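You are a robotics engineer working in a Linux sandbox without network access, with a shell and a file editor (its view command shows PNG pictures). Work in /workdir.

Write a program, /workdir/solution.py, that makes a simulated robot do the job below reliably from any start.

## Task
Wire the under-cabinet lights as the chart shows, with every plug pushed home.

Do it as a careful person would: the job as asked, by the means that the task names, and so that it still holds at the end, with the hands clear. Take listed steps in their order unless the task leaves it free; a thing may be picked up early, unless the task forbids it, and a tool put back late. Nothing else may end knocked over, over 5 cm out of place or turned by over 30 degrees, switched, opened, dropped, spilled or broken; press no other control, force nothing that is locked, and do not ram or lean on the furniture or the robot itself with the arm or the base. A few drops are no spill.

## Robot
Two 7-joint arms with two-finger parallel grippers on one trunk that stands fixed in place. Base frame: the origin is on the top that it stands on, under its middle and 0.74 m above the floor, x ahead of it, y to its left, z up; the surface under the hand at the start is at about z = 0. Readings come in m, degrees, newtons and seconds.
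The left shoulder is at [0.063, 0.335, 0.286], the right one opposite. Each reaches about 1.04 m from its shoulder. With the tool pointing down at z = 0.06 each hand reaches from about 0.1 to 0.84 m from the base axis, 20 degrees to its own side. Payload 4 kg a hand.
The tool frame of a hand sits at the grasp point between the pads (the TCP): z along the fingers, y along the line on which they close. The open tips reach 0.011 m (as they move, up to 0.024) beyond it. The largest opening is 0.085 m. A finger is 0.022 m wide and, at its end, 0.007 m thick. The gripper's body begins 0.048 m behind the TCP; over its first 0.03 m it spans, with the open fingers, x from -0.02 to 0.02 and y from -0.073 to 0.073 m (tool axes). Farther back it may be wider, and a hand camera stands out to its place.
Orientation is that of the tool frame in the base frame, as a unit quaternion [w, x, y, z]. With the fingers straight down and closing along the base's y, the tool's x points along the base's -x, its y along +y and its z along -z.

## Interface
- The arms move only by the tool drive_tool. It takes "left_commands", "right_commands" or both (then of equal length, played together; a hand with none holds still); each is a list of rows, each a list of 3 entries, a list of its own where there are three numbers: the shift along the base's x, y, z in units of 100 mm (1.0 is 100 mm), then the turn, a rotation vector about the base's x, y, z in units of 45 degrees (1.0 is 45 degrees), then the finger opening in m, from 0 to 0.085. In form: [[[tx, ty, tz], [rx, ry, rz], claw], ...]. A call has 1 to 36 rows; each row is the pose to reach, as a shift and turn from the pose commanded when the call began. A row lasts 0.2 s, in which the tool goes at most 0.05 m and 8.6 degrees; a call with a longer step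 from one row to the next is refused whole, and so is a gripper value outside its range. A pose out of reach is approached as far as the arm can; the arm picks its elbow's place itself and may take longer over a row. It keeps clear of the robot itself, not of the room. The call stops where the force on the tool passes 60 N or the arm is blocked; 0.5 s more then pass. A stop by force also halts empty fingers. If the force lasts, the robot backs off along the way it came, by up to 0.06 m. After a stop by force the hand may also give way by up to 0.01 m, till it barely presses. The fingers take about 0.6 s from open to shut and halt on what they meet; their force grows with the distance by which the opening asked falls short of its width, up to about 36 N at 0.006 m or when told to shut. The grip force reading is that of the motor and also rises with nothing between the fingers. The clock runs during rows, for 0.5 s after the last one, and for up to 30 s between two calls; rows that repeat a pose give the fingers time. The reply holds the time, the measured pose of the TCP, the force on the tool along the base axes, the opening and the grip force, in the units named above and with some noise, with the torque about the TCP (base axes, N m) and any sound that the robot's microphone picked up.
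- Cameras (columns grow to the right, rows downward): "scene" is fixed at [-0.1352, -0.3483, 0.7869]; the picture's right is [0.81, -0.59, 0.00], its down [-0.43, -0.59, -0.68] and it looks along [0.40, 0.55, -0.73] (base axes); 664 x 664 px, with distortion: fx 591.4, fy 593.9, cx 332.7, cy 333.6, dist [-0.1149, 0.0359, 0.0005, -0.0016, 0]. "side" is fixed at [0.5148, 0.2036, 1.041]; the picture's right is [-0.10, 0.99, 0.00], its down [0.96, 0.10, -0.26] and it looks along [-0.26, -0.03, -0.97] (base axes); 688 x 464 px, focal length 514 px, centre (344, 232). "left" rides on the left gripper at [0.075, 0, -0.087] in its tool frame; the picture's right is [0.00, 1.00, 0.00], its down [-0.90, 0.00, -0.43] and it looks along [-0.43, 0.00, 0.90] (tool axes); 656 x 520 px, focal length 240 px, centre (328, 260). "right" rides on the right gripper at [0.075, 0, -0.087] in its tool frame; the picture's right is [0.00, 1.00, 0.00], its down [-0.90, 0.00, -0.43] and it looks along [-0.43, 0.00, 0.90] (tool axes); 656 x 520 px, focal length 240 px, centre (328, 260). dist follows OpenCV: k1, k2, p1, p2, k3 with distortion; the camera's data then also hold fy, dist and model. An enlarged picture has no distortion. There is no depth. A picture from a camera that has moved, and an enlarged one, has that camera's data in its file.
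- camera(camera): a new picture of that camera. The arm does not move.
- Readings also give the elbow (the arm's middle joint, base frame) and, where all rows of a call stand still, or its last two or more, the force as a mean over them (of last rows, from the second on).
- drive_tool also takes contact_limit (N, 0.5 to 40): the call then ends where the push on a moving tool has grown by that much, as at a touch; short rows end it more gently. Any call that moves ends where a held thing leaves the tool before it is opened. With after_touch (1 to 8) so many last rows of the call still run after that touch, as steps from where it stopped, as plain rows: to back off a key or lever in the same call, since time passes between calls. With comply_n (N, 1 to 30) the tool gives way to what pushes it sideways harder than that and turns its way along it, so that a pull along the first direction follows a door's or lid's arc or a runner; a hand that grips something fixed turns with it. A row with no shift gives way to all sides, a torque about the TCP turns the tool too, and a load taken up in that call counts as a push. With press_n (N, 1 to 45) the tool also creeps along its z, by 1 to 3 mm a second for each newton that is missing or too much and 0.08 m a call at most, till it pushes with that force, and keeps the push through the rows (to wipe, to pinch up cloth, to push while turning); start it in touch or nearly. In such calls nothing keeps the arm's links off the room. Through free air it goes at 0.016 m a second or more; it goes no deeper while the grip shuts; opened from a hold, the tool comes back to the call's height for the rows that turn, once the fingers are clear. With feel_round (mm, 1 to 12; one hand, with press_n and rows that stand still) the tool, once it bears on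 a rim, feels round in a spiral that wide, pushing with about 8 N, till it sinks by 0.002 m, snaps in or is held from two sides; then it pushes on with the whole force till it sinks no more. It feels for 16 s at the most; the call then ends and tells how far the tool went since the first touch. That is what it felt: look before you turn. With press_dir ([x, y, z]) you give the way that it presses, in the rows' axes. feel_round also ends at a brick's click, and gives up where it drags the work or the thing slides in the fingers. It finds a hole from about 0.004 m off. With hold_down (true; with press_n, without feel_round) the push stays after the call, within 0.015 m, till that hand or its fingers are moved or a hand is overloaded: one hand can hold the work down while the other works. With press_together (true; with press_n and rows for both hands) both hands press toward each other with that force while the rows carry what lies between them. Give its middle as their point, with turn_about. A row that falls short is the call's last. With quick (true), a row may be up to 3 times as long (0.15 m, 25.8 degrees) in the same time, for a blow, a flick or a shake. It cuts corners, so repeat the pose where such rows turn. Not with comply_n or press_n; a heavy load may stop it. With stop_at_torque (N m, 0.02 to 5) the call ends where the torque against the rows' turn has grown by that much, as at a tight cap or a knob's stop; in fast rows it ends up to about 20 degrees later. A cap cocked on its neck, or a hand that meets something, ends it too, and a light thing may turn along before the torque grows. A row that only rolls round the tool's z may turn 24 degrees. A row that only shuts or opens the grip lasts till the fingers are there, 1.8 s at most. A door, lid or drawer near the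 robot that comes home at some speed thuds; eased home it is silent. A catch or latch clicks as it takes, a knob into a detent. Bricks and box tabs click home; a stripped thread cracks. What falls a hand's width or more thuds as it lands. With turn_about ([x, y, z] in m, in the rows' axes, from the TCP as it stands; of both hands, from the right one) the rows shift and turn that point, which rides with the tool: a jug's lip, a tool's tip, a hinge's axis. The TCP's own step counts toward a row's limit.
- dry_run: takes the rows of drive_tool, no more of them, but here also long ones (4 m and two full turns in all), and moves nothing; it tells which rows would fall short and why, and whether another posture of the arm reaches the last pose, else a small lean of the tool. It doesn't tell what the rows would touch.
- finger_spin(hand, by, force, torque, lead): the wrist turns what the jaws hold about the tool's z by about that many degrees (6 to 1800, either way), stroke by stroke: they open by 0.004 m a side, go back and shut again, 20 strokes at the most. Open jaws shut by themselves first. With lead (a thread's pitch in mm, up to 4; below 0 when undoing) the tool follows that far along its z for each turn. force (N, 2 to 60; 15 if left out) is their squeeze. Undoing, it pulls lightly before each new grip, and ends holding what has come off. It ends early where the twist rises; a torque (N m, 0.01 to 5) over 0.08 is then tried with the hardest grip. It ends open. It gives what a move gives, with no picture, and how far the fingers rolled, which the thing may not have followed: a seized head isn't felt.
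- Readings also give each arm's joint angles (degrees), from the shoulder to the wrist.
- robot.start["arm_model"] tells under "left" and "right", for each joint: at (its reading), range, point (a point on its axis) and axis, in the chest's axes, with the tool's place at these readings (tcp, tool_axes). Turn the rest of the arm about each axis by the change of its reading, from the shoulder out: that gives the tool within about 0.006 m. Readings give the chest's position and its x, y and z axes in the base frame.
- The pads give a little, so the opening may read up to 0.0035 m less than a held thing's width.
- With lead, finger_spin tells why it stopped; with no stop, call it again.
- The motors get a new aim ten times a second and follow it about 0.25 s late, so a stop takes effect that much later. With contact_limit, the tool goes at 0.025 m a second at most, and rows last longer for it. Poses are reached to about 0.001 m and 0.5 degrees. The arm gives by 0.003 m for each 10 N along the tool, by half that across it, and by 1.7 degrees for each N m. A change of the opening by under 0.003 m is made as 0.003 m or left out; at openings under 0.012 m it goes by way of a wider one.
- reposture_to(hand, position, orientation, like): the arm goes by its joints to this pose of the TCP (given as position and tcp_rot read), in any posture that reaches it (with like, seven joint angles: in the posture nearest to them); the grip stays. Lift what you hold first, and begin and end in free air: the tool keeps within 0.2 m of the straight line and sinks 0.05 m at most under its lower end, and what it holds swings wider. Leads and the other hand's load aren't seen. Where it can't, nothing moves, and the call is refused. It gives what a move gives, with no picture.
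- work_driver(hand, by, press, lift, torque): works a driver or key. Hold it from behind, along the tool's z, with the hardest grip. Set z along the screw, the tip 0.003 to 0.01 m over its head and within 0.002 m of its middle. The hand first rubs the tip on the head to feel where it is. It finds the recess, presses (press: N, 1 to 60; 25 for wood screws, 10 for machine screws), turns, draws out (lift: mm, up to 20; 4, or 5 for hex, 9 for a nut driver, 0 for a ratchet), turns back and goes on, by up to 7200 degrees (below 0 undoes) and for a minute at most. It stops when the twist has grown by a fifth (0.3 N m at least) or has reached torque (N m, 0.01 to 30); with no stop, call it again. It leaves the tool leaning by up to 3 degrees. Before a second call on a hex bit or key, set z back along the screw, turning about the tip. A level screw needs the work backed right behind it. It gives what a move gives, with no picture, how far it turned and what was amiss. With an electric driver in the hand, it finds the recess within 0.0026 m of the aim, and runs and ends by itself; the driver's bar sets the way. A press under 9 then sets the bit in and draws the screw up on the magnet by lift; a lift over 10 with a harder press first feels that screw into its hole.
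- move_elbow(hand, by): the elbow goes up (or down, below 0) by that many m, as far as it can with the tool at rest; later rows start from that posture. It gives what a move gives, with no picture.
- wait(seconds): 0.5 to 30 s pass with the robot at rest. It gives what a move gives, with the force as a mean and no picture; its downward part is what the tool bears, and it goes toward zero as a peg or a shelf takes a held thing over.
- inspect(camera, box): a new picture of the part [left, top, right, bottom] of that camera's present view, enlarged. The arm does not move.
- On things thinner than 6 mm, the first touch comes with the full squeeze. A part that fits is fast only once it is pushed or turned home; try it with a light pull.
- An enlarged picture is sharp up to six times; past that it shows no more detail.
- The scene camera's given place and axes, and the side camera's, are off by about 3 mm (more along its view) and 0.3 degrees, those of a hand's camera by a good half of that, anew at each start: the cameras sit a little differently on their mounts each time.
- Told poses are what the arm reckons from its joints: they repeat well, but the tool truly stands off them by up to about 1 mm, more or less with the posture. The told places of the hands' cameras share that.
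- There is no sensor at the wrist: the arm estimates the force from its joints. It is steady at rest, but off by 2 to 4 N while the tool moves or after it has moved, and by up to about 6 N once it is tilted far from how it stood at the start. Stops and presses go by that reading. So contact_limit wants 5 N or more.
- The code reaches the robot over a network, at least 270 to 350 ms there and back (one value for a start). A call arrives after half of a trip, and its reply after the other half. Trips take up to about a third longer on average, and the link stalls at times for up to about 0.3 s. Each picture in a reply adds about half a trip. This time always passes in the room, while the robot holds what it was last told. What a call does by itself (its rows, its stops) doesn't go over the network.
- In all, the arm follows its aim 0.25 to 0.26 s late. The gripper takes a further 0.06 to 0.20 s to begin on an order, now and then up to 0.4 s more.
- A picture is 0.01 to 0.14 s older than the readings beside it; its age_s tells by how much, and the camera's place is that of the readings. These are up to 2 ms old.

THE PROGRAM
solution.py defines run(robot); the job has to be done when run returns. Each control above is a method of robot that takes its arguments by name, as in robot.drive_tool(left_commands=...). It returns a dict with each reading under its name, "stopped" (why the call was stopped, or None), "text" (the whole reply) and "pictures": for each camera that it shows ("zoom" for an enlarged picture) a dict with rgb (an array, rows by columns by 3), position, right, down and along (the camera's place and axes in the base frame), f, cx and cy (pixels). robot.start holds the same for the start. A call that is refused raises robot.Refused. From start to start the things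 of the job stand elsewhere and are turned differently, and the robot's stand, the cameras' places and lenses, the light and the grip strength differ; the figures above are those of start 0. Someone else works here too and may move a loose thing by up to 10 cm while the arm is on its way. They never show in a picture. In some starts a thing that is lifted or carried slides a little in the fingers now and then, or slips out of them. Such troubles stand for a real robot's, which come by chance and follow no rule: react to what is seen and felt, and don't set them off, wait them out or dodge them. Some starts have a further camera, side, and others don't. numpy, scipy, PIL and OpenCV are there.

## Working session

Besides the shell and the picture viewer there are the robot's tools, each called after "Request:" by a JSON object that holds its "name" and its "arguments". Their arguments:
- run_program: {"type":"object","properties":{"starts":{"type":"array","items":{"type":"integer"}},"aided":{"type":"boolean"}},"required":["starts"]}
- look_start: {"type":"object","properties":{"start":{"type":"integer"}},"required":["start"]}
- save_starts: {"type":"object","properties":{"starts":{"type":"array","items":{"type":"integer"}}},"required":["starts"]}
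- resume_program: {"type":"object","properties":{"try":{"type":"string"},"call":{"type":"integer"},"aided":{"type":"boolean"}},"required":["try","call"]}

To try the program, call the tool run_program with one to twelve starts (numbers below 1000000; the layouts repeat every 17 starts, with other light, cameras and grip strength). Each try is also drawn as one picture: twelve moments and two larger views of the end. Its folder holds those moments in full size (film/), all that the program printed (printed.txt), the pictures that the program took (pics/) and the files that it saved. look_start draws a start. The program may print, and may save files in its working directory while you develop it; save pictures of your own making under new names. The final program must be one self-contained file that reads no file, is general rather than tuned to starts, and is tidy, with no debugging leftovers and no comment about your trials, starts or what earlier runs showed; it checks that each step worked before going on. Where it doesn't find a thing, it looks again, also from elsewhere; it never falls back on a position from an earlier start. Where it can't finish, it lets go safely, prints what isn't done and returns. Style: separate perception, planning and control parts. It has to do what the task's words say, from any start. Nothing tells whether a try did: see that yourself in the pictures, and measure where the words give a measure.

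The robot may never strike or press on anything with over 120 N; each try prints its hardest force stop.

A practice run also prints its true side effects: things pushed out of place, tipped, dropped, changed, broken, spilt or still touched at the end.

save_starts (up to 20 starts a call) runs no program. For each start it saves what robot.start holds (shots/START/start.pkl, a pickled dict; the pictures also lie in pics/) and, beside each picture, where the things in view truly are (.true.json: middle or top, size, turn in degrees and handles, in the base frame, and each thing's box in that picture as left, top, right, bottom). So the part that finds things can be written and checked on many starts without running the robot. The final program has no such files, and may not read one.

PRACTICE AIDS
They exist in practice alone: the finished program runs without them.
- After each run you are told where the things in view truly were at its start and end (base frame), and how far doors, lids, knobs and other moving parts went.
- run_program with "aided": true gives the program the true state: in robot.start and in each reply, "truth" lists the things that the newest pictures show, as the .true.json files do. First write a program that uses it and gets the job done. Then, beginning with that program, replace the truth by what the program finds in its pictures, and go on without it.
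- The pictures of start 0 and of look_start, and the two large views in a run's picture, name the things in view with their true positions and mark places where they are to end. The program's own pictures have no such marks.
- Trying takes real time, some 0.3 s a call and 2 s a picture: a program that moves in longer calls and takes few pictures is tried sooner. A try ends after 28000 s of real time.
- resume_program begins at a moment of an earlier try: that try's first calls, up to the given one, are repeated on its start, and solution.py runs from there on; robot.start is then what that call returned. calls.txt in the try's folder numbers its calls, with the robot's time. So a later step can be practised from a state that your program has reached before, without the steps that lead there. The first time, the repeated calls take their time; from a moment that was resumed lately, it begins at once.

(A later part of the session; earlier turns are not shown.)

```bash
cd /workdir && sed -n 561,1100p solution.py
```

```text
    @property
    def is_settled(self):
        """Whether it is beyond doubt that this plug's mate sits in a socket."""
        return self.mate is not None and self.mate.socket is not None and self.certainty >= SURE

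    def lies_like(self, other):
        return np.linalg.norm(self.middle - other.middle) < 0.014 and angle_between(self.pose, other.pose) < 35


def patch(xs, ys, z, step=0.001):
    """A grid of points on a level rectangle."""
    columns, rows = (int(round((high - low) / step)) + 1 for low, high in (xs, ys))
    return plane_grid(np.array([xs[0], ys[0], z]), np.array([step, 0, 0]), np.array([0, step, 0]), columns, rows)


class TableMap:
    """The table before the board as seen from one place: how white and how black each cell is."""
    CELL, HEIGHT = 0.001, 0.004

    def __init__(self, views, board, pillars, centre=(-0.21, 0.0), reach=(0.24, 0.66)):
        self.views, self.board = views, board
        self.low = np.array(centre[:2]) - reach
        columns, rows = np.ceil(np.array(reach) / self.CELL).astype(int) * 2
        self.grid = plane_grid(board.point([*self.low, self.HEIGHT]), board.axes[:, 0] * self.CELL,
                               board.axes[:, 1] * self.CELL, columns, rows)
        self.seen = np.zeros((rows, columns), bool)
        self.layers = {colour: np.zeros((rows, columns), np.float32) for colour in COLOURS}
        for view in views:
            self._paint(view, pillars)
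        self.things = np.float32(np.maximum(*self.layers.values()) > 0.7)

    def _paint(self, view, pillars):
        colours, seen = view.sample(self.grid)
        local = view.camera.local(self.grid)
        seen &= local[..., 1] < FINGERS_IN_VIEW * local[..., 2]
        seen &= self.board.local(self.grid)[..., 0] < BOARD_FRONT - 0.002
        sight = self.grid[..., :2] - view.camera.origin[:2]
        for centre, radius in pillars:
            offset = centre - view.camera.origin[:2]
            share = np.clip(sight @ offset / np.maximum(np.sum(sight ** 2, axis=-1), 1e-9), 0, 1)
            seen &= np.linalg.norm(sight * share[..., None] - offset, axis=-1) > radius
        if seen.sum() < 100:
            return
        table = np.median(colours[seen], axis=0)
        shade = colours / table
        tint = (shade[..., 0] - shade[..., 2]) / (shade[..., 0] + shade[..., 2] + 0.1)
        neutral = max((table[2] - table[0]) / (table[2] + table[0]), 0.1)
        whiteness = np.clip((shade[..., 0] - 1.08) / 0.4, 0, 1) * np.clip(2.5 * tint / neutral - 0.3, 0, 1)
        self.layers["white"][seen] = whiteness[seen]
        self.layers["black"][seen] = np.clip((0.68 - shade[..., 2]) / 0.25, 0, 1)[seen]
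        self.seen |= seen

    def cells(self, points):
        """Where points in space show in the map (column, row), parallax included."""
        eye = self.views[0].camera.origin
        flat = eye + (points - eye) * (self.HEIGHT - eye[2]) / (points[..., 2:] - eye[2])
        return (self.board.local(flat)[..., :2] - self.low) / self.CELL

    def points(self, cells, height):
        """The points at that height which show in these cells."""
        eye = self.views[0].camera.origin
        cells = np.asarray(cells, float)
        flat = self.board.point(np.concatenate([self.low + cells * self.CELL,
                                                np.full_like(cells[..., :1], self.HEIGHT)], axis=-1))
        return eye + (flat - eye) * (height - eye[2]) / (self.HEIGHT - eye[2])

    def read(self, layer, cells, outside=0.0):
        return ndimage.map_coordinates(layer, np.moveaxis(cells, -1, 0)[::-1], order=1, cval=outside)

    def at(self, layer, points, outside=0.0):
        return self.read(layer, self.cells(points), outside)

    def view_of(self, point):
        """The picture that has this point farthest from its borders."""
        return max(self.views, key=lambda view: np.min(view.size / 2 - np.abs(view.project(point) - view.size / 2)))

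    def cover(self, plug):
        """Which cells that plug hides, with a small margin."""
        cover, half = np.zeros(self.seen.shape, np.uint8), BODY_HALF + 0.002
        corners = box_corners((-BODY_LENGTH - 0.002, 0.002), (-half, half), (-BODY_HALF, BODY_HALF))
        cv2.fillConvexPoly(cover, cv2.convexHull(np.int32(np.round(self.cells(plug.pose.point(corners))))), 1)
        ends = self.cells(plug.pose.point([[PIN_LENGTH - 0.002, 0, 0], [0.002 - PLUG_TAIL, 0, 0]]))
        return cv2.polylines(cover, [np.int32(np.round(ends))], False, 1, 11)

    def clutter(self, plug, cord=None):
        """Which cells hold something other than that plug and that stretch of its cord."""
        own, other = (np.uint8(self.layers[colour] > 0.7) for colour in (plug.colour, OTHER_COLOUR[plug.colour]))
        if cord is not None:
            cv2.polylines(own, [np.int32(np.round(self.cells(cord)))], False, 0, 9)
        taken = (own | other) * (1 - self.cover(plug))
        return cv2.morphologyEx(taken, cv2.MORPH_OPEN, np.ones((2, 2), np.uint8)).astype(np.float32)


def plug_patterns(cell):
    """For each heading: a pattern that answers to a whole plug, and one that covers its body."""
    half = int(0.032 / cell)
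    row, column = np.mgrid[-2 * half - 0.5:2 * half + 1, -2 * half - 0.5:2 * half + 1] * cell / 2
    zones = [((-0.012, 0.012), (0.0, 0.005), 1.0), ((-0.012, 0.012), (0.011, 0.015), -0.4),
             ((-0.028, -0.014), (0.0, 0.0025), 0.3), ((-0.027, -0.019), (0.007, 0.011), -0.2),
             ((0.026, 0.031), (0.0, 0.004), -0.2), ((0.018, 0.023), (0.005, 0.009), -0.2)]
    for heading in np.arange(0.0, 360.0, 10.0):
        cos, sin = np.cos(np.radians(heading)), np.sin(np.radians(heading))
        x, y = column * cos + row * sin, np.abs(row * cos - column * sin)
        masks = [((x > xs[0]) & (x < xs[1]) & (y >= ys[0]) & (y < ys[1])).astype(np.float32) for xs, ys, _ in zones]
        masks = [cv2.resize(mask, None, fx=0.5, fy=0.5, interpolation=cv2.INTER_AREA) for mask in masks]
        yield heading, sum(mask * (zone[2] / mask.sum()) for mask, zone in zip(masks, zones)), masks[0] / masks[0].sum()


def plug_merit(table, colour, fit):
    """How well a fit explains the picture: its outline, a cord at its tail, and a bare pin at its front."""
    def shade(layer, xs, half=0.001):
        return table.at(table.layers[layer], fit.pose.point(patch(xs, (-half, half), 0.0))).max(axis=0).mean()

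    merit = fit.body_match + fit.end_match + shade(colour, (-0.042, -0.029), 0.002)
    if colour == "black":
        return merit + 0.5 * shade("white", (0.004, 0.008)) - 0.5 * shade("black", (0.005, 0.009), 0.0)
    return merit + 0.5 - 0.7 * shade("white", (0.013, 0.018), 0.002)


def find_loose_plugs(table, colour, seated=()):
    """All plugs of that colour that lie in the map, the clearest first."""
    layer = cv2.resize(table.layers[colour], None, fx=0.5, fy=0.5, interpolation=cv2.INTER_AREA)
    score, headings = np.zeros_like(layer), np.zeros_like(layer)
    for heading, whole, body in plug_patterns(2 * table.CELL):
        answer = cv2.filter2D(layer, -1, whole, borderType=cv2.BORDER_CONSTANT)
        answer *= cv2.filter2D(layer, -1, body, borderType=cv2.BORDER_CONSTANT) > 0.55
        headings[answer > score] = heading
        score = np.maximum(score, answer)
    rows, columns = np.nonzero((score == ndimage.maximum_filter(score, 5)) & (score > 0.5))
    rated = []
    for index in np.argsort(-score[rows, columns])[:16]:
        row, column = rows[index], columns[index]
        middle = table.points(2 * np.array([column, row]) + 0.5, BODY_HALF)
        edges = EdgeImage(table.view_of(middle), colour, middle)
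        for flip in (0, 180):
            guess = frame(middle, table.board.heading + headings[row, column] + flip) @ frame([BODY_LENGTH / 2, 0, 0])
            fit = fit_lying_plug(edges, guess)
            if fit.body_match > 0.45:
                rated.append((plug_merit(table, colour, fit), Plug(colour, fit.pose)))
    plugs = []
    for merit, plug in sorted(rated, key=lambda entry: -entry[0]):
        if merit > 2.0 and not any(overlap(table, plug, other) for other in [*plugs, *seated]):
            plugs.append(plug)
    return plugs


def overlap(table, plug, other):
    """Whether the bodies of two plugs show in the same place."""
    spine = patch((-BODY_LENGTH + 0.004, -0.004), (0.0, 0.0), 0.0, 0.002)[0]
    first, second = table.cells(plug.pose.point(spine)), table.cells(other.pose.point(spine))
    return np.linalg.norm(first[:, None] - second, axis=-1).min() * table.CELL < 0.006


class CordTracer:
    """Follows a cord from a plug through the map, keeping all smooth ways open at crossings."""
    STEP, BEAM, HOPELESS = 4.0, 500, 120.0
    BENDS = np.radians([0, 4, -4, 8, -8, 13, -13, 19, -19, 27, -27, 36, -36])

    def __init__(self, table, colour):
        self.table = table
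        own, other = table.layers[colour], table.layers[OTHER_COLOUR[colour]]
        likeness = np.clip(cv2.GaussianBlur(own, (0, 0), 1.0) / 0.85, 0, 1)
        covered = cv2.dilate(other, np.ones((3, 3), np.uint8))
        self.toll = np.where(table.seen, 4.0 * (1 - likeness) ** 2 * (1 - 0.85 * covered), 0.5).astype(np.float32)

    def _exit(self, plug):
        """Where and which way the cord leaves a plug in the map, and how much longer its droop makes it look."""
        tail, middle = self.table.cells(plug.tail), self.table.cells(plug.middle)
        foot = self.table.cells(plug.tail * [1, 1, 0] + CORD_RADIUS * UP)
        droop = np.dot(foot - tail, unit(tail - middle)) * self.table.CELL - (plug.tail[2] - CORD_RADIUS) ** 2 / 0.11
        return tail, np.arctan2(*(tail - middle)[::-1]), droop

    def trace(self, plug, others):
        """(cost, the cord's points) for each other plug that the cord may end at, and under None for no end."""
        tail, angle, droop = self._exit(plug)
        places = tail + np.linspace(-2, 2, 5)[:, None] * [-np.sin(angle), np.cos(angle)]
        angles, bends, costs = np.full(5, angle), np.zeros(5), np.zeros(5)
        history, endings = [(places, np.arange(5))], {}
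        exits = [self._exit(other) for other in others]
        stride = self.STEP * self.table.CELL
        for count in range(1, int((CORD_LENGTH + 0.05) / stride)):
            parents = np.repeat(np.arange(len(places)), len(self.BENDS))
            new_bends = np.tile(self.BENDS, len(places))
            angles = angles[parents] + new_bends
            strides = self.STEP * np.column_stack([np.cos(angles), np.sin(angles)])
            places = places[parents] + strides
            tolls = self.table.read(self.toll, np.stack([places, places - strides / 2]), 0.5).mean(axis=0)
            costs = costs[parents] + tolls + (new_bends / 0.3) ** 2 + ((new_bends - bends[parents]) / 0.3) ** 2
            order = np.argsort(costs)
            keys = np.round(np.column_stack([places / 1.5, angles % (2 * np.pi) / 0.14])[order]) @ [1e7, 1e3, 1]
            keep = order[np.sort(np.unique(keys, return_index=True)[1])[:self.BEAM]]
            places, angles, bends, costs = places[keep], angles[keep], new_bends[keep], costs[keep]
            history.append((places, parents[keep]))
            if count * stride < CORD_LENGTH:
                endings[None] = (costs.min(), count, costs.argmin())
            for other, (end, end_angle, end_droop) in zip(others, exits):
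                spread = 0.008 if plug.socket or other.socket else 0.005
                misfit = ((count * stride - droop - end_droop - CORD_LENGTH) / spread) ** 2
                totals = (costs + min(misfit, 12 + 0.1 * misfit, 50) + np.sum((places - end) ** 2, axis=1) / 4
                          + 10 * (1 + np.cos(angles - end_angle)))
                if totals.min() < endings.get(other, (self.HOPELESS,))[0]:
                    endings[other] = (totals.min(), count, totals.argmin())
        return {other: (cost, self._walk_back(history, *where)) for other, (cost, *where) in endings.items()}

    def _walk_back(self, history, count, index):
        cells = []
        for places, parents in history[count::-1]:
            cells.append(places[index])
            index = parents[index]
        return self.table.points(np.array(cells[::-1]), CORD_RADIUS)


def pairings(plugs):
    """All ways to pair these plugs off; a plug paired with None has its mate out of sight."""
    if not plugs:
        yield []
        return
    for mate in [None, *plugs[1:]]:
        for rest in pairings([plug for plug in plugs[1:] if plug is not mate]):
            yield [(plugs[0], mate), *rest]


def pair_off(table, plugs, earlier, expected):
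    """Gives each plug its mate and cord, from the cords in the map and from what was known earlier.

    `earlier` maps a plug to its earlier self; `expected` is how many plugs there must be.
    """
    tracer = CordTracer(table, plugs[0].colour)
    traces = {plug: tracer.trace(plug, [other for other in plugs if other is not plug]) for plug in plugs}
    known = {plug: earlier[plug].doubts for plug in plugs if plug in earlier}
    still_there = set(earlier.values())

    def remembered(plug, mate):
        doubts = known.get(plug, {})
        if mate in earlier and earlier[mate] in doubts:
            return doubts[earlier[mate]]
        return min((doubt for other, doubt in doubts.items() if other not in still_there), default=0.0)

    def cost(plug, mate):
        if mate is None:
            seen = min(traces[plug][None][0], 40) + (15 if len(plugs) != expected else 60)
        else:
            seen = min(traces[a].get(b, (tracer.HOPELESS,))[0] for a, b in ((plug, mate), (mate, plug)))
        return seen + 0.2 * min(remembered(plug, mate), 80)

    costs = {(plug, mate): cost(plug, mate) for plug in plugs for mate in [None, *plugs] if mate is not plug}
    totals = {}
    for pairing in pairings(plugs):
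        pairs = pairing + [(mate, plug) for plug, mate in pairing if mate is not None]
        total = sum(costs[pair] for pair in pairs)
        for pair in pairs:
            totals[pair] = min(total, totals.get(pair, np.inf))
    best = min(totals.values())
    for plug in plugs:
        plug.doubts = {mate: total - best for (one, mate), total in totals.items() if one is plug}
        plug.mate = min(plug.doubts, key=plug.doubts.get)
        forward, backward = traces[plug].get(plug.mate), traces.get(plug.mate, {}).get(plug)
        plug.cord = forward[1] if forward else backward[1][::-1] if backward else traces[plug][None][1]


def find_leads(table, colour, before, seated, expected):
    """The loose plugs of a colour, paired off among themselves and with the seated ones that aren't settled."""
    loose = find_loose_plugs(table, colour, seated)[:expected + 2]
    waiting = [plug for plug in seated if plug.colour == colour and not plug.is_settled]
    earlier = {plug: plug for plug in waiting}
    for plug, old in itertools.product(loose, before):
        if old.colour == colour and plug.lies_like(old) and plug not in earlier and old not in earlier.values():
            earlier[plug], plug.mishaps = old, old.mishaps
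< truncated lines 269-274 >
...ef finger_room(table, plug):
    """How high the fingertips must stay to take a loose plug, or None where it is covered or hemmed in."""
    clutter = table.clutter(plug)
    bulky = cv2.morphologyEx(clutter, cv2.MORPH_OPEN, cv2.getStructuringElement(cv2.MORPH_ELLIPSE, (7, 7)))
    ground = frame(plug.pose.origin * [1, 1, 0], plug.pose.heading)

    def area(layer, xs, ys, z=TableMap.HEIGHT):
        return np.array([table.at(layer, ground.point(patch(xs, ys, z) * [1, side, 1])).sum() for side in (1, -1)])

    if area(table.layers[OTHER_COLOUR[plug.colour]], (-0.025, -0.003), (0.0, 0.004), 2 * BODY_HALF).sum() > 18:
        return None
    if area(bulky, (-0.027, -0.003), (0.008, 0.018)).max() > 10:
        return None
    if area(clutter, (-0.030, 0.003), (0.008, 0.012)).min() > 4:
        return None
    return HIGH_TIPS if area(clutter, (-0.029, -0.001), (0.008, 0.019)).max() > 3 else LOW_TIPS


def is_touched(table, plug):
    """Whether another cord seems to lie on a loose plug, right against it, or at its pin."""
    labels = ndimage.label(table.clutter(plug, plug.cord[:6]), np.ones((3, 3)))[0]
    no_mere_shadow = (labels > 0) & (np.bincount(labels.ravel())[labels] > 30)
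    rim = cv2.dilate(table.cover(plug), cv2.getStructuringElement(cv2.MORPH_ELLIPSE, (7, 7)))
    touches = np.argwhere(rim * no_mere_shadow)[:, ::-1]
    at_pin = plug.pose.local(table.points(touches, plug.middle[2]))[:, 0] > 0
    return len(touches) > 18 or at_pin.sum() > 1


def find_cord(table, colour, point, heading):
    """The point of the cord that runs by near the given one, or None."""
    across = frame(point, heading)
    strip = patch((-0.003, 0.003), (-0.012, 0.012), 0.0)
    profile = ndimage.uniform_filter1d(table.at(table.layers[colour], across.point(strip)).mean(axis=1), 3)
    best = np.argmax(profile - 15 * np.abs(strip[:, 0, 1]))
    return across.point([0.0, strip[best, 0, 1], 0.0]) if profile[best] > 0.45 else None


def cords_between_pads(table, point, heading):
    """How many cords' worth of things the pads would shut on at that point."""
    pads = frame(point, heading).point(patch((-FINGER_HALF_WIDTH, FINGER_HALF_WIDTH), (-0.01, 0.01), 0.0))
    return table.at(table.things, pads).sum(axis=0).mean() * table.CELL / (2 * CORD_RADIUS)


def under_fingertips(table, point, heading, opening):
    """On how many cells of cords and plugs the open fingers would come down round that point."""
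    half = FINGER_HALF_WIDTH + 0.003
    tip = patch((-half, half), (opening / 2, opening / 2 + FINGER_THICKNESS + 0.003), 0.0)
    return table.at(table.things, frame(point, heading).point([tip, tip * [1, -1, 1]])).sum()


# =============================================================================
# Perception: the chart
# =============================================================================

CHART_WORDS = sorted({word for name in SOCKETS for word in name.split()} | {"BLACK", "WHITE", ">"})
PRINT_CELL, FAINTEST_PRINT = 0.0009, 0.02
LETTER_WIDTHS = {"I": 0.4, "123>": 0.83, "LT": 0.89, "EPSVY": 0.97, "GO": 1.13, "M": 1.21, "W": 1.37}  # in heights


@dataclass(frozen=True)
class Link:
    """One line of the chart: a lead of that colour between two sockets."""
    colour: str
    ends: tuple

    @property
    def place(self):
        return np.mean([SOCKETS[end] for end in self.ends])

    def __str__(self):
        return f"{self.colour} lead from {self.ends[0]} to {self.ends[1]}"


def chart_face(board):
    """The plane of the chart's face: x to the right as one reads, y down its slope."""
    right, down = -board.axes[:, 1], -board.axes @ unit(np.array(CHART_SLOPE))
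    return Frame(board.point([CHART_FOOT, 0.0, 0.0]), np.column_stack([right, down, np.cross(right, down)]))


def chart_ink(view, board):
    """How dark the print is on the lower part of the chart, seen square on and with its lines level."""
    face = chart_face(board)
    grid = plane_grid(face.point([-0.36, -0.19, 0.0]), face.axes[:, 0] * PRINT_CELL, face.axes[:, 1] * PRINT_CELL,
                      int(0.72 / PRINT_CELL), int(0.23 / PRINT_CELL))
    grey = cv2.GaussianBlur(view.sample(grid)[0].mean(axis=-1), (0, 0), 0.8)
    paper = cv2.morphologyEx(grey, cv2.MORPH_CLOSE, np.ones((int(0.009 / PRINT_CELL),) * 2, np.uint8))
    ink = (paper - grey) / (paper + 30)
    sheared = (cv2.warpAffine(ink, np.float32([[1, 0, 0], [slope, 1, -slope * ink.shape[1] / 2]]), ink.shape[::-1])
               for slope in np.linspace(-0.08, 0.08, 41))
    return max(sheared, key=lambda ink: np.sum(np.abs(np.diff(ink, axis=1)).sum(axis=1) ** 2))


def printed(word, height=60):
    """The word in a plain typeface, with blank paper round it."""
    pictures = []
    for letter in word:
        drawn = np.zeros((100, 100), np.uint8)
        face = cv2.FONT_HERSHEY_COMPLEX if letter.isdigit() else cv2.FONT_HERSHEY_SIMPLEX
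        cv2.putText(drawn, letter, (10, 75), face, 2.4, 255, 9)
        left, top, columns, rows = cv2.boundingRect(drawn)
        glyph = np.float32(drawn[top:top + rows, left:left + columns])
        width = next((width for letters, width in LETTER_WIDTHS.items() if letter in letters), 1.05)
        pictures.append(np.pad(cv2.resize(glyph, (round((width - 0.17) * height), height)), ((0, 0), (5, 5))))
    return np.pad(np.hstack(pictures), ((12, 12), (16, 16)))


def strokes(ink):
    """The ink without what runs on evenly along the line."""
    return ink - 0.85 * ndimage.uniform_filter1d(ink, int(0.02 / PRINT_CELL), axis=1, mode="constant")


def find_words(ink):
    """(row, column, word) for the middle of each of the chart's words that shows in the ink."""
    ink, sightings = strokes(ink), []
    sizes, stretches = np.arange(0.0105, 0.0155, 0.0008), np.linspace(0.95, 1.05, 5)
    for word, size, stretch in itertools.product(CHART_WORDS, sizes, stretches):
        scale = size / PRINT_CELL / 60
        pattern = cv2.resize(printed(word), None, fx=scale * stretch, fy=scale, interpolation=cv2.INTER_AREA)
        pattern = strokes(cv2.GaussianBlur(pattern, (0, 0), 1.0))
        height, width = pattern.shape
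        score = cv2.matchTemplate(ink, pattern, cv2.TM_CCOEFF_NORMED) + 0.04 * min(len(word), 5)
        for row, column in zip(*np.nonzero((score > 0.65) & (score == cv2.dilate(score, np.ones((5, 5)))))):
            if ink[row:row + height, column:column + width].std() > FAINTEST_PRINT:
                sightings.append((score[row, column], row + height / 2, column + width / 2,
                                  width / 2 - 0.2 * height, word))
    kept = []
    for _, row, column, half, word in sorted(sightings, reverse=True):
        if all(abs(row - other[0]) * PRINT_CELL > 0.012 or abs(column - other[1]) > half + other[2] for other in kept):
            kept.append((row, column, half, word))
    return sorted((row, column, word) for row, column, _, word in kept)


def read_chart(view, board):
    """The links that the chart lists, or None unless they read so that each socket is named once."""
    words, names, links = find_words(chart_ink(view, board)), "|".join(SOCKETS), []
    for line_row, _, _ in words:
        line = sorted((column, word) for row, column, word in words if abs(row - line_row) * PRINT_CELL < 0.007)
        match = re.search(f"(BLACK|WHITE) ({names}) > ({names})", " ".join(word for _, word in line))
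        link = Link(match[1].lower(), (match[2], match[3])) if match else None
        if link is not None and link not in links:
            links.append(link)
    return links if sorted(end for link in links for end in link.ends) == sorted(SOCKETS) else None


# =============================================================================
# Planning: what an arm can do
# =============================================================================

TRANSIT_HEIGHT = 0.10
CARRY_RISE = 0.03
HOVER = 0.06
EASY_TWIST = 140
CHANGE_OF_HANDS = 1.0


class ArmModel:
    """An arm as shoulder, elbow and wrist, for judging how well it can follow a path."""

    def __init__(self, model, chest):
        points = np.array(model["point"])
        self.mast, self.foot, self.other_foot = chest.point([np.zeros(3), points[0], points[0] * [1, -1, 1]])[:, :2]
        self.shoulder = chest.point(points[1])
        self.upper = np.linalg.norm(points[3] - points[1])
        self.fore = np.linalg.norm(points[5] - points[3])
        self.hand = np.linalg.norm(np.array(model["tcp"]) - points[5])
        self.swivel_sign = np.sign(model["axis"][0][2])
        self.twist_sign = np.sign(np.dot(model["axis"][6], model["tool_axes"][2]))
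        self.board = None
        self.other_hand = None

    def wrist(self, pose):
        return pose.origin - self.hand * pose.axes[:, 2]

    def _posture(self, wrists, axes, swing):
        """The elbows, the wrist's hinges, its bends and its twists, with the elbow swung so far from its top."""
        reach = np.linalg.norm(wrists - self.shoulder, axis=1, keepdims=True)
        line, swing = (wrists - self.shoulder) / reach, np.radians(swing)[:, None]
        run = (self.upper ** 2 + reach ** 2 - self.fore ** 2) / (2 * reach)
        rise = unit(UP - line * line[:, 2:]) * np.sqrt(np.maximum(self.upper ** 2 - run ** 2, 0))
        elbows = self.shoulder + line * run + rise * np.cos(swing) + np.cross(rise, line) * np.sin(swing)
        forearm, across, along = unit(wrists - elbows), axes[:, :, 1], axes[:, :, 2]
        hinges = np.cross(along, forearm)
        bends = np.arccos(np.clip(np.sum(forearm * along, axis=1), -1, 1))
        twists = np.arctan2(np.sum(np.cross(hinges, across) * along, axis=1), np.sum(hinges * across, axis=1))
        return elbows, hinges, np.degrees(bends), np.degrees(np.unwrap(twists))

    def plain_joints(self, pose):
        """Roughly the joint angles at that pose with the elbow on top and the shoulder facing the wrist."""
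        wrist = self.wrist(pose)
        (elbow,), _, (bend,), (twist,) = self._posture(wrist[None], pose.axes[None], np.zeros(1))
        upper, fore = unit(elbow - self.shoulder), unit(wrist - elbow)
        lean, fold = np.degrees(np.arccos([upper[2], np.dot(upper, fore)]))
        return np.array([self.swivel_sign * heading_of(wrist - self.shoulder), lean, 0.0, fold, 0.0, bend,
                         self.twist_sign * twist])

    def _can_relieve(self, wrists, axes, twists):
        """Whether swinging the elbow, short of the board's back, keeps the wrist off the end of its twist."""
        elbows = self._posture(wrists, axes, np.sign(twists) * np.clip(np.abs(twists) - EASY_TWIST, 0, 80))[0]
        if self.board.local(elbows)[:, 0].max() > max(0.2, self.board.local(self.shoulder)[0] + 0.035):
            return False
        relief = np.abs(wrap(self._posture(wrists, axes, np.sign(twists) * 70)[3] - twists))
        return np.all(np.abs(twists) - np.minimum(relief, 48) < 171)

    def _crowding(self, wrists):
        """A cost for coming near the robot's mast, the other arm's foot and the other hand."""
        spans, offset = wrists[:, :2] - self.foot, self.mast - self.foot
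        shares = np.clip(spans @ offset / np.sum(spans ** 2, axis=1), 0, 1)
        to_mast = np.linalg.norm(spans * shares[:, None] - offset, axis=1).min()
        to_foot, to_hand = (np.linalg.norm(wrists[:, :2] - place[:2], axis=1).min()
                            for place in (self.other_foot, self.other_hand))
        if to_mast < 0.13 or to_foot < 0.175:
            return np.inf
        return beyond(0.17 - to_mast, 0.02) + beyond(0.23 - to_foot, 0.03) + beyond(0.32 - to_hand, 0.04)

    def strain(self, poses, twist_now=None):
        """Zero for an easy path, growing toward the joints' ends, infinite beyond them.

        With twist_now the arm stands at the first pose; without, its wrist may be wound either way.
        """
        axes = np.array([pose.axes for pose in poses])
        wrists = np.array([pose.origin for pose in poses]) - self.hand * axes[:, :, 2]
        ahead = slice(0 if twist_now is None else min(2, len(poses) - 1), None)
        reach = np.linalg.norm(wrists[ahead] - self.shoulder, axis=1)
        slack = self.upper + self.fore - reach.max()
        if slack < 0.006 or reach.min() < 0.255:
            return np.inf
        _, hinges, bends, twists = self._posture(wrists, axes, np.zeros(len(poses)))
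        anchor = (twists.max() + twists.min()) / 2 if twist_now is None else twists[0] - twist_now
        twists -= 360 * np.round(anchor / 360)
        wrists, axes, hinges, bends, twists = (values[ahead] for values in (wrists, axes, hinges, bends, twists))
        bent_back = np.sum(hinges * unit(np.cross(wrists - self.shoulder, UP)), axis=1) < -0.05
        if bends.max() > 113 or bends.min() < 6 or bent_back.any() or not self._can_relieve(wrists, axes, twists):
            return np.inf
        return float(beyond(0.035 - slack, 0.02) + beyond(0.30 - reach.min(), 0.03) + self._crowding(wrists)
                     + beyond(25 - bends.min(), 10) + beyond(bends.max() - 103, 8)
                     + beyond(np.abs(twists).max() - EASY_TWIST, 40))

    def sweep(self, start, end, spin=0.0, step=0.04):
        """Poses from start to end that keep the wrist over a straight line."""
        path = interpolate(start, end, step, spin)
        first, last = self.wrist(start), self.wrist(end)
        for share, pose in zip(np.arange(1, len(path) + 1) / len(path), path):
            pose.origin[:2] += (first + share * (last - first) - self.wrist(pose))[:2]
        return path

    def route(self, start, end, spin=0.0):
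        """Up to a free height, across, and down to the end."""
        above_start = start.at_height(max(start.origin[2], TRANSIT_HEIGHT))
        above_end = end.at_height(max(end.origin[2], TRANSIT_HEIGHT))
        path = interpolate(start, above_start, 0.04) if start.origin[2] < TRANSIT_HEIGHT - 0.005 else []
        path += self.sweep(above_start, above_end, spin)
        return path + (interpolate(above_end, end, 0.03) if end.origin[2] < TRANSIT_HEIGHT else [])


def plan_route(arm, start, twist, goal, then=()):
    """(cost, poses) of the easiest way through free air to the goal: direct, or by a stop in easy reach."""
    def rated(route):
        return arm.strain([start, *route, *then], twist) + 0.02 * len(route), route

    options = [rated(arm.route(start, goal, spin)) for spin in (0, 360, -360)]
    if min(cost for cost, _ in options) > arm.strain([goal, *then]) + 3:
        azimuth = heading_of((start.origin + goal.origin) / 2 - arm.shoulder)
        for radius, heading in itertools.product((0.35, 0.5), (tool_angles(start)[0], tool_angles(goal)[0])):
            stop = tool_frame((arm.shoulder + radius * turn(azimuth)[:, 0]) * [1, 1, 0] + 0.2 * UP, heading)
            if arm.board.local(stop.origin)[0] < 0.03:
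                options += [rated(arm.route(start, stop, first) + arm.route(stop, goal, second))
                            for first, second in ((0, 0), (360, 0), (-360, 0), (0, 360), (0, -360))]
```

```bash
cd /workdir && sed -n 1101,1620p solution.py
```

```text
    return min(options, key=lambda option: option[0])


def park_place(arm):
    """A place high up and out to the arm's own side, or as far round as the board allows."""
    limit = max(0.1, arm.board.local(arm.shoulder)[0] - 0.03)
    places = [(arm.shoulder + 0.36 * turn(azimuth)[:, 0]) * [1, 1, 0] + 0.30 * UP
              for azimuth in np.sign(arm.shoulder[1]) * np.arange(55.0, -60.0, -5.0)]
    return next((place for place in places if arm.board.local(place)[0] <= limit), places[0])


def park_pose(arm, start, twist):
    poses = [tool_frame(park_place(arm), tool_angles(start)[0] + swing) for swing in range(-150, 181, 30)]
    return min(poses, key=lambda pose: plan_route(arm, start, twist, pose)[0] + 3 * arm.strain([pose]))


def rest_pose(arm, start):
    """An easy pose near the start, from which a way to most places is open."""
    azimuth = np.clip(heading_of(start.origin - arm.shoulder), -45, 45)
    place = arm.board.local(arm.shoulder + 0.45 * turn(azimuth)[:, 0])
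    return tool_frame(arm.board.point([min(place[0], -0.05), place[1], 0.2]), tool_angles(start)[0])


def plan_look(arms, working, board, place, pitch, leeway):
    """The hand and pose for a picture from that place (board axes), or from about `leeway` to its side."""
    options = []
    for (side, arm), share, roll in itertools.product(arms.items(), np.linspace(-3, 3, 19), (0, 22, -22)):
        if roll * share <= 0:
            pose = board @ tool_frame(place + np.array([0.0, share * leeway, 0.0]), 0.0, roll, pitch)
            cost = 2 * arm.strain([pose]) + share ** 2 + (roll / 22) ** 2
            options.append((cost + CHANGE_OF_HANDS * (side != working), side, pose))
    return min(options, key=lambda option: option[0])[1:]


def socket_groups(names):
    """These sockets, in groups that one picture can show."""
    groups = []
    for name in sorted(names, key=SOCKETS.get):
        if not groups or SOCKETS[name] - SOCKETS[groups[-1][0]] > 0.13:
            groups.append([])
        groups[-1].append(name)
    return groups


def calibration_poses(arm, board):
    """Sockets, the easiest first, with poses from which a hand's camera sees them from different sides."""
    def poses_for(name):
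        return [frame(board.point(socket_place(name)), board.heading + swing) @ tool_frame([-back, 0.0, height])
                for swing, back, height in ((-30, 0.035, 0.05), (0, 0.02, 0.13), (0, 0.055, 0.04), (30, 0.035, 0.05))]

    names = sorted(SOCKETS, key=lambda name: arm.strain(poses_for(name)) - len(neighbours(name)))
    return [(name, poses_for(name)) for name in names]


def neighbours(socket):
    return [name for name, y in SOCKETS.items() if 0 < abs(y - SOCKETS[socket]) < 0.045]


def clears_board(tool, board, taken):
    """Whether the nearly shut gripper keeps off the board and the plugs in the taken sockets."""
    outline = [(0.011, 0.018, 0.024), (0.011, 0.018, 0.005), (0.012, 0.03, -0.015), (0.02, 0.05, -0.035),
               (0.022, 0.066, -0.05), (0.045, 0.045, -0.08)]
    points = [(x * i, y * j, z) for x, y, z in outline for i in (-1, 0, 1) for j in (-1, -0.5, 0, 0.5, 1)]
    depth, side, height = board.local(tool.point([*points, (0.095, 0.025, -0.075), (0.095, -0.025, -0.075)])).T
    along = (side > BOARD_RIGHT - 0.01) & (side < BOARD_LEFT + 0.01)
    hits = along & ((depth > BOARD_FRONT - 0.003) & (height < BOARD_TOP + 0.004) | (depth > -0.003) & (height < 0.062))
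    among_plugs = (depth > -PLUG_TAIL - 0.008) & (height < SOCKET_HEIGHT + 0.012)
    for socket in taken:
        hits |= among_plugs & (np.abs(side - SOCKETS[socket]) < 0.011)
    return not hits.any()


# =============================================================================
# Planning: taking a plug to its socket
# =============================================================================

def backed(tool, distance):
    return tool.shifted(-distance * tool.axes[:, 2])


def pinch_pose(point, heading, pitch, roll, clearance, opening):
    """The tool pose with the pads about a point, as deep as the table allows."""
    lean, tip = np.radians([pitch, roll])
    corner = FINGER_HALF_WIDTH * abs(np.sin(lean)) + (opening / 2 + FINGER_THICKNESS) * abs(np.sin(tip))
    depth = min((point[2] - clearance - corner) / (np.cos(lean) * np.cos(tip)), 0.0045)
    return backed(tool_frame(point, heading, roll, pitch), FINGER_REACH - depth)


def plug_grasp(plug, pitch, roll, clearance):
    """The tool pose that takes a plug by its body, with the fingers clear of its front."""
    lean = np.radians(pitch)
    back = 0.0040 + FINGER_HALF_WIDTH / np.cos(lean) + 0.012 * max(-np.tan(lean), 0.0)
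    heading, _, own_pitch = turn_angles(plug.axes)
    return pinch_pose(plug.point([-back, 0, 0]), heading, pitch + own_pitch, roll, clearance, PLUG_OPENING)


def hold_of(grasp, plug):
    """The plug's pose in the tool's axes once the pads have centred and squared it."""
    hold = grasp.inverse() @ plug
    along = unit(hold.axes[:, 0] * [1, 0, 1])
    across = np.array([0.0, 1.0, 0.0])
    return Frame(hold.origin * [1, 0, 1], np.column_stack([along, across, np.cross(along, across)]))


def seat_pose(board, socket, roll=0.0):
    return board @ frame(socket_place(socket), 0.0, roll)


def before_seat(seat, hold, distance):
    """The tool pose that holds the plug's body this far before the socket."""
    return seat @ frame([-distance, 0, 0]) @ hold.inverse()


def fingers_lead(hold):
    """How far the fingers stand out past the front of the plug's body, at the height of the housings."""
    corners = box_corners((-FINGER_HALF_WIDTH, FINGER_HALF_WIDTH), (0.0,), (FINGER_REACH - 0.022, FINGER_REACH))
    return hold.local(corners)[:, 0].max()


def carry_path(arm, start, end, step=0.03):
    height = max(start.origin[2], end.origin[2]) + CARRY_RISE
    lifted, arrived = start.at_height(height), end.at_height(height)
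    return interpolate(start, lifted, step) + arm.sweep(lifted, arrived, step=step) + interpolate(arrived, end, step)


def stand_off(pitch, seat_roll):
    """How far before its socket a held plug shows against the table rather than the board."""
    return 0.06 + 0.0011 * max(pitch, 0) + 0.0004 * abs(seat_roll)


@dataclass
class Situation:
    """What a step is planned from."""
    arms: dict
    working: str  # the hand that is not parked
    table: TableMap
    taken: list  # the filled sockets
    tries: int  # how many steps have been spent on this plug
    pinched: list  # where its cord has been pinched in them


@dataclass
class Transfer:
    """How one hand takes a plug (pitch, roll) and offers it to a socket (seat_roll)."""
    side: str
    plug: Plug
    socket: str
    pitch: float
    roll: float
    seat_roll: float
    cost: float = 0.0

    def grasp(self, clearance=LOW_TIPS):
        return plug_grasp(self.plug.pose, self.pitch, self.roll, clearance)

    def seat(self, board):
        return seat_pose(board, self.socket, self.seat_roll)

    def offer(self, board, hold):
        return before_seat(self.seat(board), hold, stand_off(self.pitch, self.seat_roll))

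    def path(self, arm, board):
        grasp = self.grasp()
        hold = hold_of(grasp, self.plug.pose)
        return [backed(grasp, HOVER), grasp, *carry_path(arm, grasp, self.offer(board, hold), 0.08),
                before_seat(self.seat(board), hold, -0.004)]


def transfers(now, plug, socket):
    """All ways to take that plug to the socket."""
    board = now.table.board
    seat_rolls = (0, 10, -10, 20, -20) + (() if neighbours(socket) else (28, -28, 34, -34, 39, -39))
    for (side, arm), pitch in itertools.product(now.arms.items(), (0, 8, -8, 15, -15, 22, 30)):
        grasps = {roll: plug_grasp(plug.pose, pitch, roll, LOW_TIPS) for roll in (0, 8, -8)}
        roll = min(grasps, key=lambda roll: arm.strain([grasps[roll]]) + (roll / 5) ** 2)
        if np.isinf(arm.strain([grasps[roll]])) or not clears_board(grasps[roll], board, now.taken):
            continue
        hold = hold_of(grasps[roll], plug.pose)

        def seating_cost(seat_roll):
            seat, gaps = seat_pose(board, socket, seat_roll), (stand_off(pitch, seat_roll), -0.004)
            return arm.strain([before_seat(seat, hold, gap) for gap in gaps]) + (seat_roll / 25) ** 2

        transfer = Transfer(side, plug, socket, pitch, roll, min(seat_rolls, key=seating_cost))
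        transfer.cost = (arm.strain(transfer.path(arm, board)) + (pitch / 14) ** 2 + (roll / 5) ** 2
                         + (transfer.seat_roll / 25) ** 2 + CHANGE_OF_HANDS * (side != now.working))
        if np.isfinite(transfer.cost):
            yield transfer


def is_free(table, plug):
    return plug.mishaps < 2 and finger_room(table, plug) is not None


def plan_transfer(now, options):
    """The easiest transfer of the most fitting of these free plugs, or None."""
    ways = []
    for plug, socket, cost in options:
        cost += 3 * plug.mishaps + (finger_room(now.table, plug) > LOW_TIPS)
        ways += [(cost + 0.15 * way.cost, way) for way in transfers(now, plug, socket)]
    return min(ways, key=lambda entry: entry[0])[1] if ways else None


# =============================================================================
# Planning: bringing a plug to where a transfer is open
# =============================================================================

def lying_costs(now, plug, socket, middles, forwards):
    """How badly the plug would lie with its middle and its pin's way at each of these.

    The more tries it has taken, the farther it is to move.
    """
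    table, board = now.table, now.table.board
    room = ndimage.distance_transform_edt(table.clutter(plug, plug.cord) == 0) * table.CELL
    spines = middles[:, None] + forwards[:, None] * np.array([-0.015, 0.0, 0.015])[:, None] + table.HEIGHT * UP
    reach = np.min([np.linalg.norm(middles[:, :2] - arm.shoulder[:2], axis=1) for arm in now.arms.values()], axis=0)
    moved = np.linalg.norm((middles - plug.middle)[:, :2], axis=1)
    return (beyond(0.032 - table.at(room, spines, 0.02).min(axis=1), 0.006) + off_limits(board, middles)
            + beyond(reach - 0.64, 0.03) + beyond(0.23 - reach, 0.02)
            + beyond(1 - moved / (0.035 + 0.02 * min(now.tries, 6)), 0.15)
            + 5 * (1 - table.at(table.seen.astype(np.float32), spines).mean(axis=1))
            + beyond(np.linalg.norm(middles - board.point([-0.1, SOCKETS[socket], 0.0]), axis=1), 0.3)
            + 0.7 * (1 - forwards @ board.axes[:, 0]))


def off_limits(board, points):
    """A cost for lying too near the board, or so far before or beside it that the table may end."""
    depths, sides, _ = board.local(points).T
    return (beyond(depths + 0.085, 0.01) + beyond(-0.255 - depths, 0.015)
            + beyond(np.maximum(sides - BOARD_LEFT, BOARD_RIGHT - sides), 0.03))


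@dataclass
class Relay:
    """One hand takes a plug, from behind or (flip) from its front, and lays its middle down at the goal."""
    side: str
    plug: Plug
    flip: float
    pitch: float
    goal: Frame

    def grasp(self, clearance=LOW_TIPS):
        return pinch_pose(self.plug.middle, self.plug.pose.heading + self.flip, self.pitch, 0.0, clearance,
                          PLUG_OPENING)

    def release(self, grasp):
        lying = frame(self.plug.middle * [1, 1, 0], self.plug.pose.heading)
        return (self.goal @ lying.inverse() @ grasp).shifted(0.003 * UP)

    def path(self, arm, board):
        grasp = self.grasp()
        return [backed(grasp, HOVER), grasp, *carry_path(arm, grasp, self.release(grasp), 0.08)]


def plan_relay(now, plug, socket):
    """The easiest way to lay a free plug down facing the board, such that a transfer can follow, or None."""
    board = now.table.board
    goals = [board @ frame([depth, side, 0.0], heading) for depth in np.arange(-0.22, -0.08, 0.03)
             for side in np.arange(-0.36, 0.4, 0.03) for heading in (0, 30, -30)]
    middles, forwards = np.array([goal.origin for goal in goals]), np.array([goal.axes[:, 0] for goal in goals])
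    costs = lying_costs(now, plug, socket, middles, forwards) + np.linalg.norm(middles - plug.middle, axis=1) / 0.15
    if plug.mate is not None and plug.mate.socket:
        costs += beyond(np.linalg.norm(middles - plug.mate.tail, axis=1) - 0.6 * CORD_LENGTH, 0.01)
    for choice in np.argsort(costs)[:8]:
        laid = replace(plug, pose=goals[choice] @ frame([BODY_LENGTH / 2, 0.0, BODY_HALF]))
        relays = []
        for (side, arm), flip, pitch in itertools.product(now.arms.items(), (0, 180), (0, 15, -15, 30, -30)):
            relay = Relay(side, plug, flip, pitch, goals[choice])
            if all(clears_board(pose, board, now.taken) for pose in (relay.grasp(), relay.release(relay.grasp()))):
                cost = arm.strain(relay.path(arm, board)) + (pitch / 14) ** 2 + CHANGE_OF_HANDS * (side != now.working)
                relays += [(cost, relay)] if np.isfinite(cost) else []
        if relays and any(transfers(now, laid, socket)):
            return min(relays, key=lambda entry: entry[0])[1]
    return None


@dataclass
class Tug:
    """One hand pinches a cord at a point (with that heading and pitch) and drags it by shift."""
    side: str
    colour: str
    point: np.ndarray
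    heading: float
    pitch: float
    opening: float
    cost: float
    shift: np.ndarray = None

    def pinch(self, clearance=0.001):
        return pinch_pose(self.point, self.heading, self.pitch, 0.0, clearance, self.opening)

    def path(self):
        lifted = self.pinch().shifted(0.016 * UP)
        return [backed(self.pinch(), HOVER), self.pinch(), lifted, lifted.shifted(self.shift)]


def pinches(now, plug):
    """(index, tug) for the best pinch at each point of the plug's cord that lies bare."""
    table, cord, mate = now.table, plug.cord, plug.mate
    last = len(cord) - (28 if mate is not None and mate.socket else 6)
    for index in range(5, last, 3):
        point, along = cord[index], heading_of(cord[index - 2] - cord[index + 2])
        if table.at(table.layers[plug.colour], cord[index - 2:index + 3]).mean() < 0.4:
            continue
        if any(np.linalg.norm(point - spot) < 0.018 for spot in now.pinched):
            continue
        options, spot_cost = [], index / 15 + beyond(cords_between_pads(table, point, along) - 1.15, 0.17)
        for skew, opening in ((0, 0.014), (20, 0.022), (-20, 0.022), (38, 0.03), (-38, 0.03)):
            crowd = np.sqrt(under_fingertips(table, point, along + skew, opening))
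            for (side, arm), flip, pitch in itertools.product(now.arms.items(), (0, 180), (0, 20, -20, -35, -48)):
                cost = (spot_cost + 1.5 * crowd + (skew / 22) ** 2 + (pitch / 28) ** 2
                        + CHANGE_OF_HANDS * (side != now.working))
                options.append(Tug(side, plug.colour, point, along + skew + flip, pitch, opening, cost))
        best, lowest = None, np.inf
        for tug in sorted(options, key=lambda tug: tug.cost):
            if tug.cost < lowest:
                pinch = tug.pinch()
                tug.cost += now.arms[tug.side].strain([backed(pinch, HOVER), pinch])
                if tug.cost < lowest and clears_board(pinch, table.board, now.taken):
                    best, lowest = tug, tug.cost
        if best is not None:
            yield index, best


def trail(chain, shifts):
    """Where a chain's points end when its first is dragged by each of the shifts, and the tracks of its last."""
    links = np.linalg.norm(np.diff(chain, axis=0), axis=1)
    points, tracks = np.repeat(chain[None], len(shifts), axis=0), []
    for share in np.linspace(0, 1, 31):
        points[:, 0] = chain[0] + share * shifts
        for k, link in enumerate(links):
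            points[:, k + 1] = points[:, k] + link * unit(points[:, k + 1] - points[:, k])
        tracks.append(points[:, -1].copy())
    return points, np.stack(tracks, axis=1)


def cords_crossed(table, plug, tracks):
    """About how many other cords the plug would have to get past on each of these tracks."""
    clutter = table.at(cv2.GaussianBlur(table.clutter(plug, plug.cord), (0, 0), 6), tracks[:, 1:])
    return np.sum(clutter * np.linalg.norm(np.diff(tracks, axis=1), axis=-1), axis=1) / (2 * CORD_RADIUS)


def plan_tug(now, plug, socket):
    """The pull on its cord that leaves the plug lying free and in easy reach, or None."""
    board = now.table.board
    shifts = np.array([length * turn(heading)[:, 0] for heading in range(0, 360, 15)
                       for length in (0.05, 0.07, 0.09, 0.12, 0.15, 0.19, 0.24, 0.3)])
    tugs = []
    for index, tug in sorted(pinches(now, plug), key=lambda entry: entry[1].cost)[:10]:
        chain = np.array([*plug.cord[index:0:-3], plug.tail, plug.middle]) * [1, 1, 0]
        ends, tracks = trail(chain, shifts)
        middles, drops = ends[:, -1], ends[:, 0]
        costs = (tug.cost + lying_costs(now, plug, socket, middles, unit(middles - ends[:, -2]))
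                 + off_limits(board, drops) + np.linalg.norm(shifts, axis=1) / 0.15
                 + 1.5 * cords_crossed(now.table, plug, tracks))
        if plug.mate is not None and plug.mate.socket:
            spare = np.linalg.norm(np.diff(plug.cord[index:], axis=0), axis=1).sum() - 0.035
            costs[np.linalg.norm(drops - plug.mate.tail, axis=1) > spare] = np.inf
        for choice in np.argsort(costs)[:12]:
            option = replace(tug, shift=shifts[choice], cost=costs[choice])
            option.cost += now.arms[tug.side].strain(option.path())
            if np.isfinite(option.cost) and clears_board(option.pinch().shifted(option.shift), board, now.taken):
                tugs.append(option)
    return min(tugs, key=lambda tug: tug.cost, default=None)


# =============================================================================
# Planning: the next step
# =============================================================================

def hidden_mate(plug):
    """A stand-in for the plug that must be at the far end of this one's cord. It can only be pulled at."""
    pose = frame(plug.cord[-1], heading_of(plug.cord[-1] - plug.cord[-3])) @ frame([PLUG_TAIL, 0.0, 0.0])
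    return Plug(plug.colour, pose, mate=plug, cord=plug.cord[::-1], mishaps=2)


def place_of(board, *plugs):
    return np.mean([board.local(plug.middle)[1] for plug in plugs])


def lead_for(link, links, loose, seated, board):
    """The left and right plug of the loose lead that falls to this link, or () unless that lead shows whole."""
    leads = [(plug, plug.mate) for plug in loose if plug.colour == link.colour and plug.mate in loose
             and place_of(board, plug) > place_of(board, plug.mate)]
    rivals = [other for other in links if other.colour == link.colour and not set(other.ends) & set(seated)]
    matches = linear_sum_assignment([[(other.place - place_of(board, *lead)) ** 2 for lead in leads]
                                     for other in rivals])
    return next((leads[column] for row, column in zip(*matches) if rivals[row] == link), ())


def wired_loop(link):
    """Points of the loop in which a link's cord will lie (board axes): a bow from the one plug to the other."""
    right, left = sorted(SOCKETS[end] for end in link.ends)
    runs = np.linspace(0, np.pi, 80)
    angles = runs - np.linspace(-1, 1.5, 100)[:, None] * np.sin(2 * runs) - 0.38 * np.sin(4 * runs)
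    steps = np.stack([-np.cos(angles), np.sin(angles), np.zeros_like(angles)], axis=-1)
    loops = np.cumsum(steps, axis=1) * (CORD_LENGTH - 0.011) / len(runs) + [-PLUG_TAIL, right, BODY_HALF]
    return loops[np.argmin(np.abs(loops[:, -1, 1] - left))]


def plan_order(links, loose, board):
    """The links in the order that leaves the fewest plugs under a cord when their turn comes."""
    def covered(plugs, cord, spread):
        return sum(np.exp(-(np.linalg.norm(cord - plug.middle, axis=1).min() / spread) ** 2) for plug in plugs)

    def harm(first, later):
        by_wired = covered(leads[later], board.point(wired_loop(first)), 0.022)
        by_loose = covered(leads[first], leads[later][0].cord, 0.014) if leads[later] else 0.0
        return by_wired + by_loose + 0.1 * (links.index(first) > links.index(later))

    leads = {link: lead_for(link, links, loose, {}, board) for link in links}
    harms = {pair: harm(*pair) for pair in itertools.permutations(links, 2)}
    return min(itertools.permutations(links), key=lambda order: sum(map(harms.get, itertools.combinations(order, 2))))


def next_plugs(link, links, loose, seated, board, bold):
    """(plug, socket, cost) for each plug that may go into a socket of this link next.

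    With `bold`, a lead will do of which only one plug shows.
    """
    empty = [end for end in link.ends if end not in seated]
    if len(empty) == 1:
        first = next(seated[end] for end in link.ends if end in seated)
        if first.mate in loose:
            return [(first.mate, empty[0], 0.0)]
        return [(hidden_mate(first), empty[0], 0.0)] if bold else []
    lead = lead_for(link, links, loose, seated, board)
    if not lead:
        return [(plug, end, abs(place_of(board, plug) - SOCKETS[end]) / 0.1)
                for plug in loose for end in empty if bold and plug.colour == link.colour and plug.mate is None]
    options = []
    for plug, socket in zip(lead, sorted(link.ends, key=lambda end: -SOCKETS[end])):
        span = np.linalg.norm(board.point(socket_place(socket)) - plug.mate.middle)
        options.append((plug, socket, beyond(span - 0.2, 0.15) + beyond(0.14 - span, 0.05)))
    return options


def plan_step(now, options):
    """A transfer where one is open, else a relay, else a tug, else None.

    A plug is rather brought into the open than plugged in while another cord touches it, or while it is
    not certain to belong to the lead that it is to complete. Both scruples fade as the tries go by.
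    """
    def sure(choices):
        return [(plug, socket, cost) for plug, socket, cost in choices
                if plug.mate is None or not plug.mate.socket or plug.certainty >= min(SURE, 30 - 2.5 * now.tries)]

    free = [(plug, socket, cost) for plug, socket, cost in options if is_free(now.table, plug)]
    bare = [(plug, socket, cost) for plug, socket, cost in free if now.tries >= 4 or not is_touched(now.table, plug)]
    relays = (plan_relay(now, plug, socket) for plug, socket, _ in bare)
    tugs = (plan_tug(now, plug, socket) for plug, socket, _ in options)
    return (plan_transfer(now, sure(bare)) or next(filter(None, relays), None)
            or min(filter(None, tugs), key=lambda tug: tug.cost, default=None) or plan_transfer(now, sure(free)))


# =============================================================================
# Control: one hand
# =============================================================================

LIGHT_PUSH, FIRM_PUSHES, EXTRA_PUSH = 14, (24, 24, 30, 36), 8  # newtons
CORD_PULL, PLUG_PULL = 12, 40
ROCKING = (0.3, 0.6, 0.9, 1.2, 1.5, 1.5, 1.5, 1.2, 0.9, 0.6, 0.3, 0.0, 0.0)  # shares of a lean to take back


class Setback(Exception):
    """A step did not work out, and has to be planned anew from a fresh look."""


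class Hand:
    """One arm with its gripper and camera."""
    ROWS_A_CALL = 21

    def __init__(self, robot, side, arm):
        self.robot, self.side, self.arm = robot, side, arm
        self.calibration = None
        self.readings = robot.start
        self.opening = FULLY_OPEN
        self.unseated_a_plug = False
        self.first_pose = self.pose
        self.wide_view = View.of(robot.start["pictures"][side])
        self.mount = self.pose.inverse() @ self.wide_view.camera

    @property
    def pose(self):
        w, x, y, z = self.readings[f"{self.side}_tcp_rot"]
        return Frame(np.array(self.readings[f"{self.side}_position"]), Rotation.from_quat([x, y, z, w]).as_matrix())

    @property
    def force(self):
        return np.array(self.readings[f"{self.side}_force"])

    @property
    def width(self):
        return self.readings[f"{self.side}_gripper_width"]

    @property
    def joints(self):
        return self.readings[f"{self.side}_joint angles"]

    @property
    def twist(self):
        return self.arm.twist_sign * self.joints[6]

    @property
    def contorted(self):
        """Whether the shoulder has turned over, which leaves its joints little room."""
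        return abs(self.joints[0] - self.arm.plain_joints(self.pose)[0]) > 85

    @property
    def holds_plug(self):
        return self.opening == 0 and abs(self.width - 2 * BODY_HALF + 0.0005) < 0.0022

    @property
    def holds_cord(self):
        return self.opening == 0 and 0.0007 < self.width < 0.0045

    @property
    def board(self):
        return self.calibration.board
```

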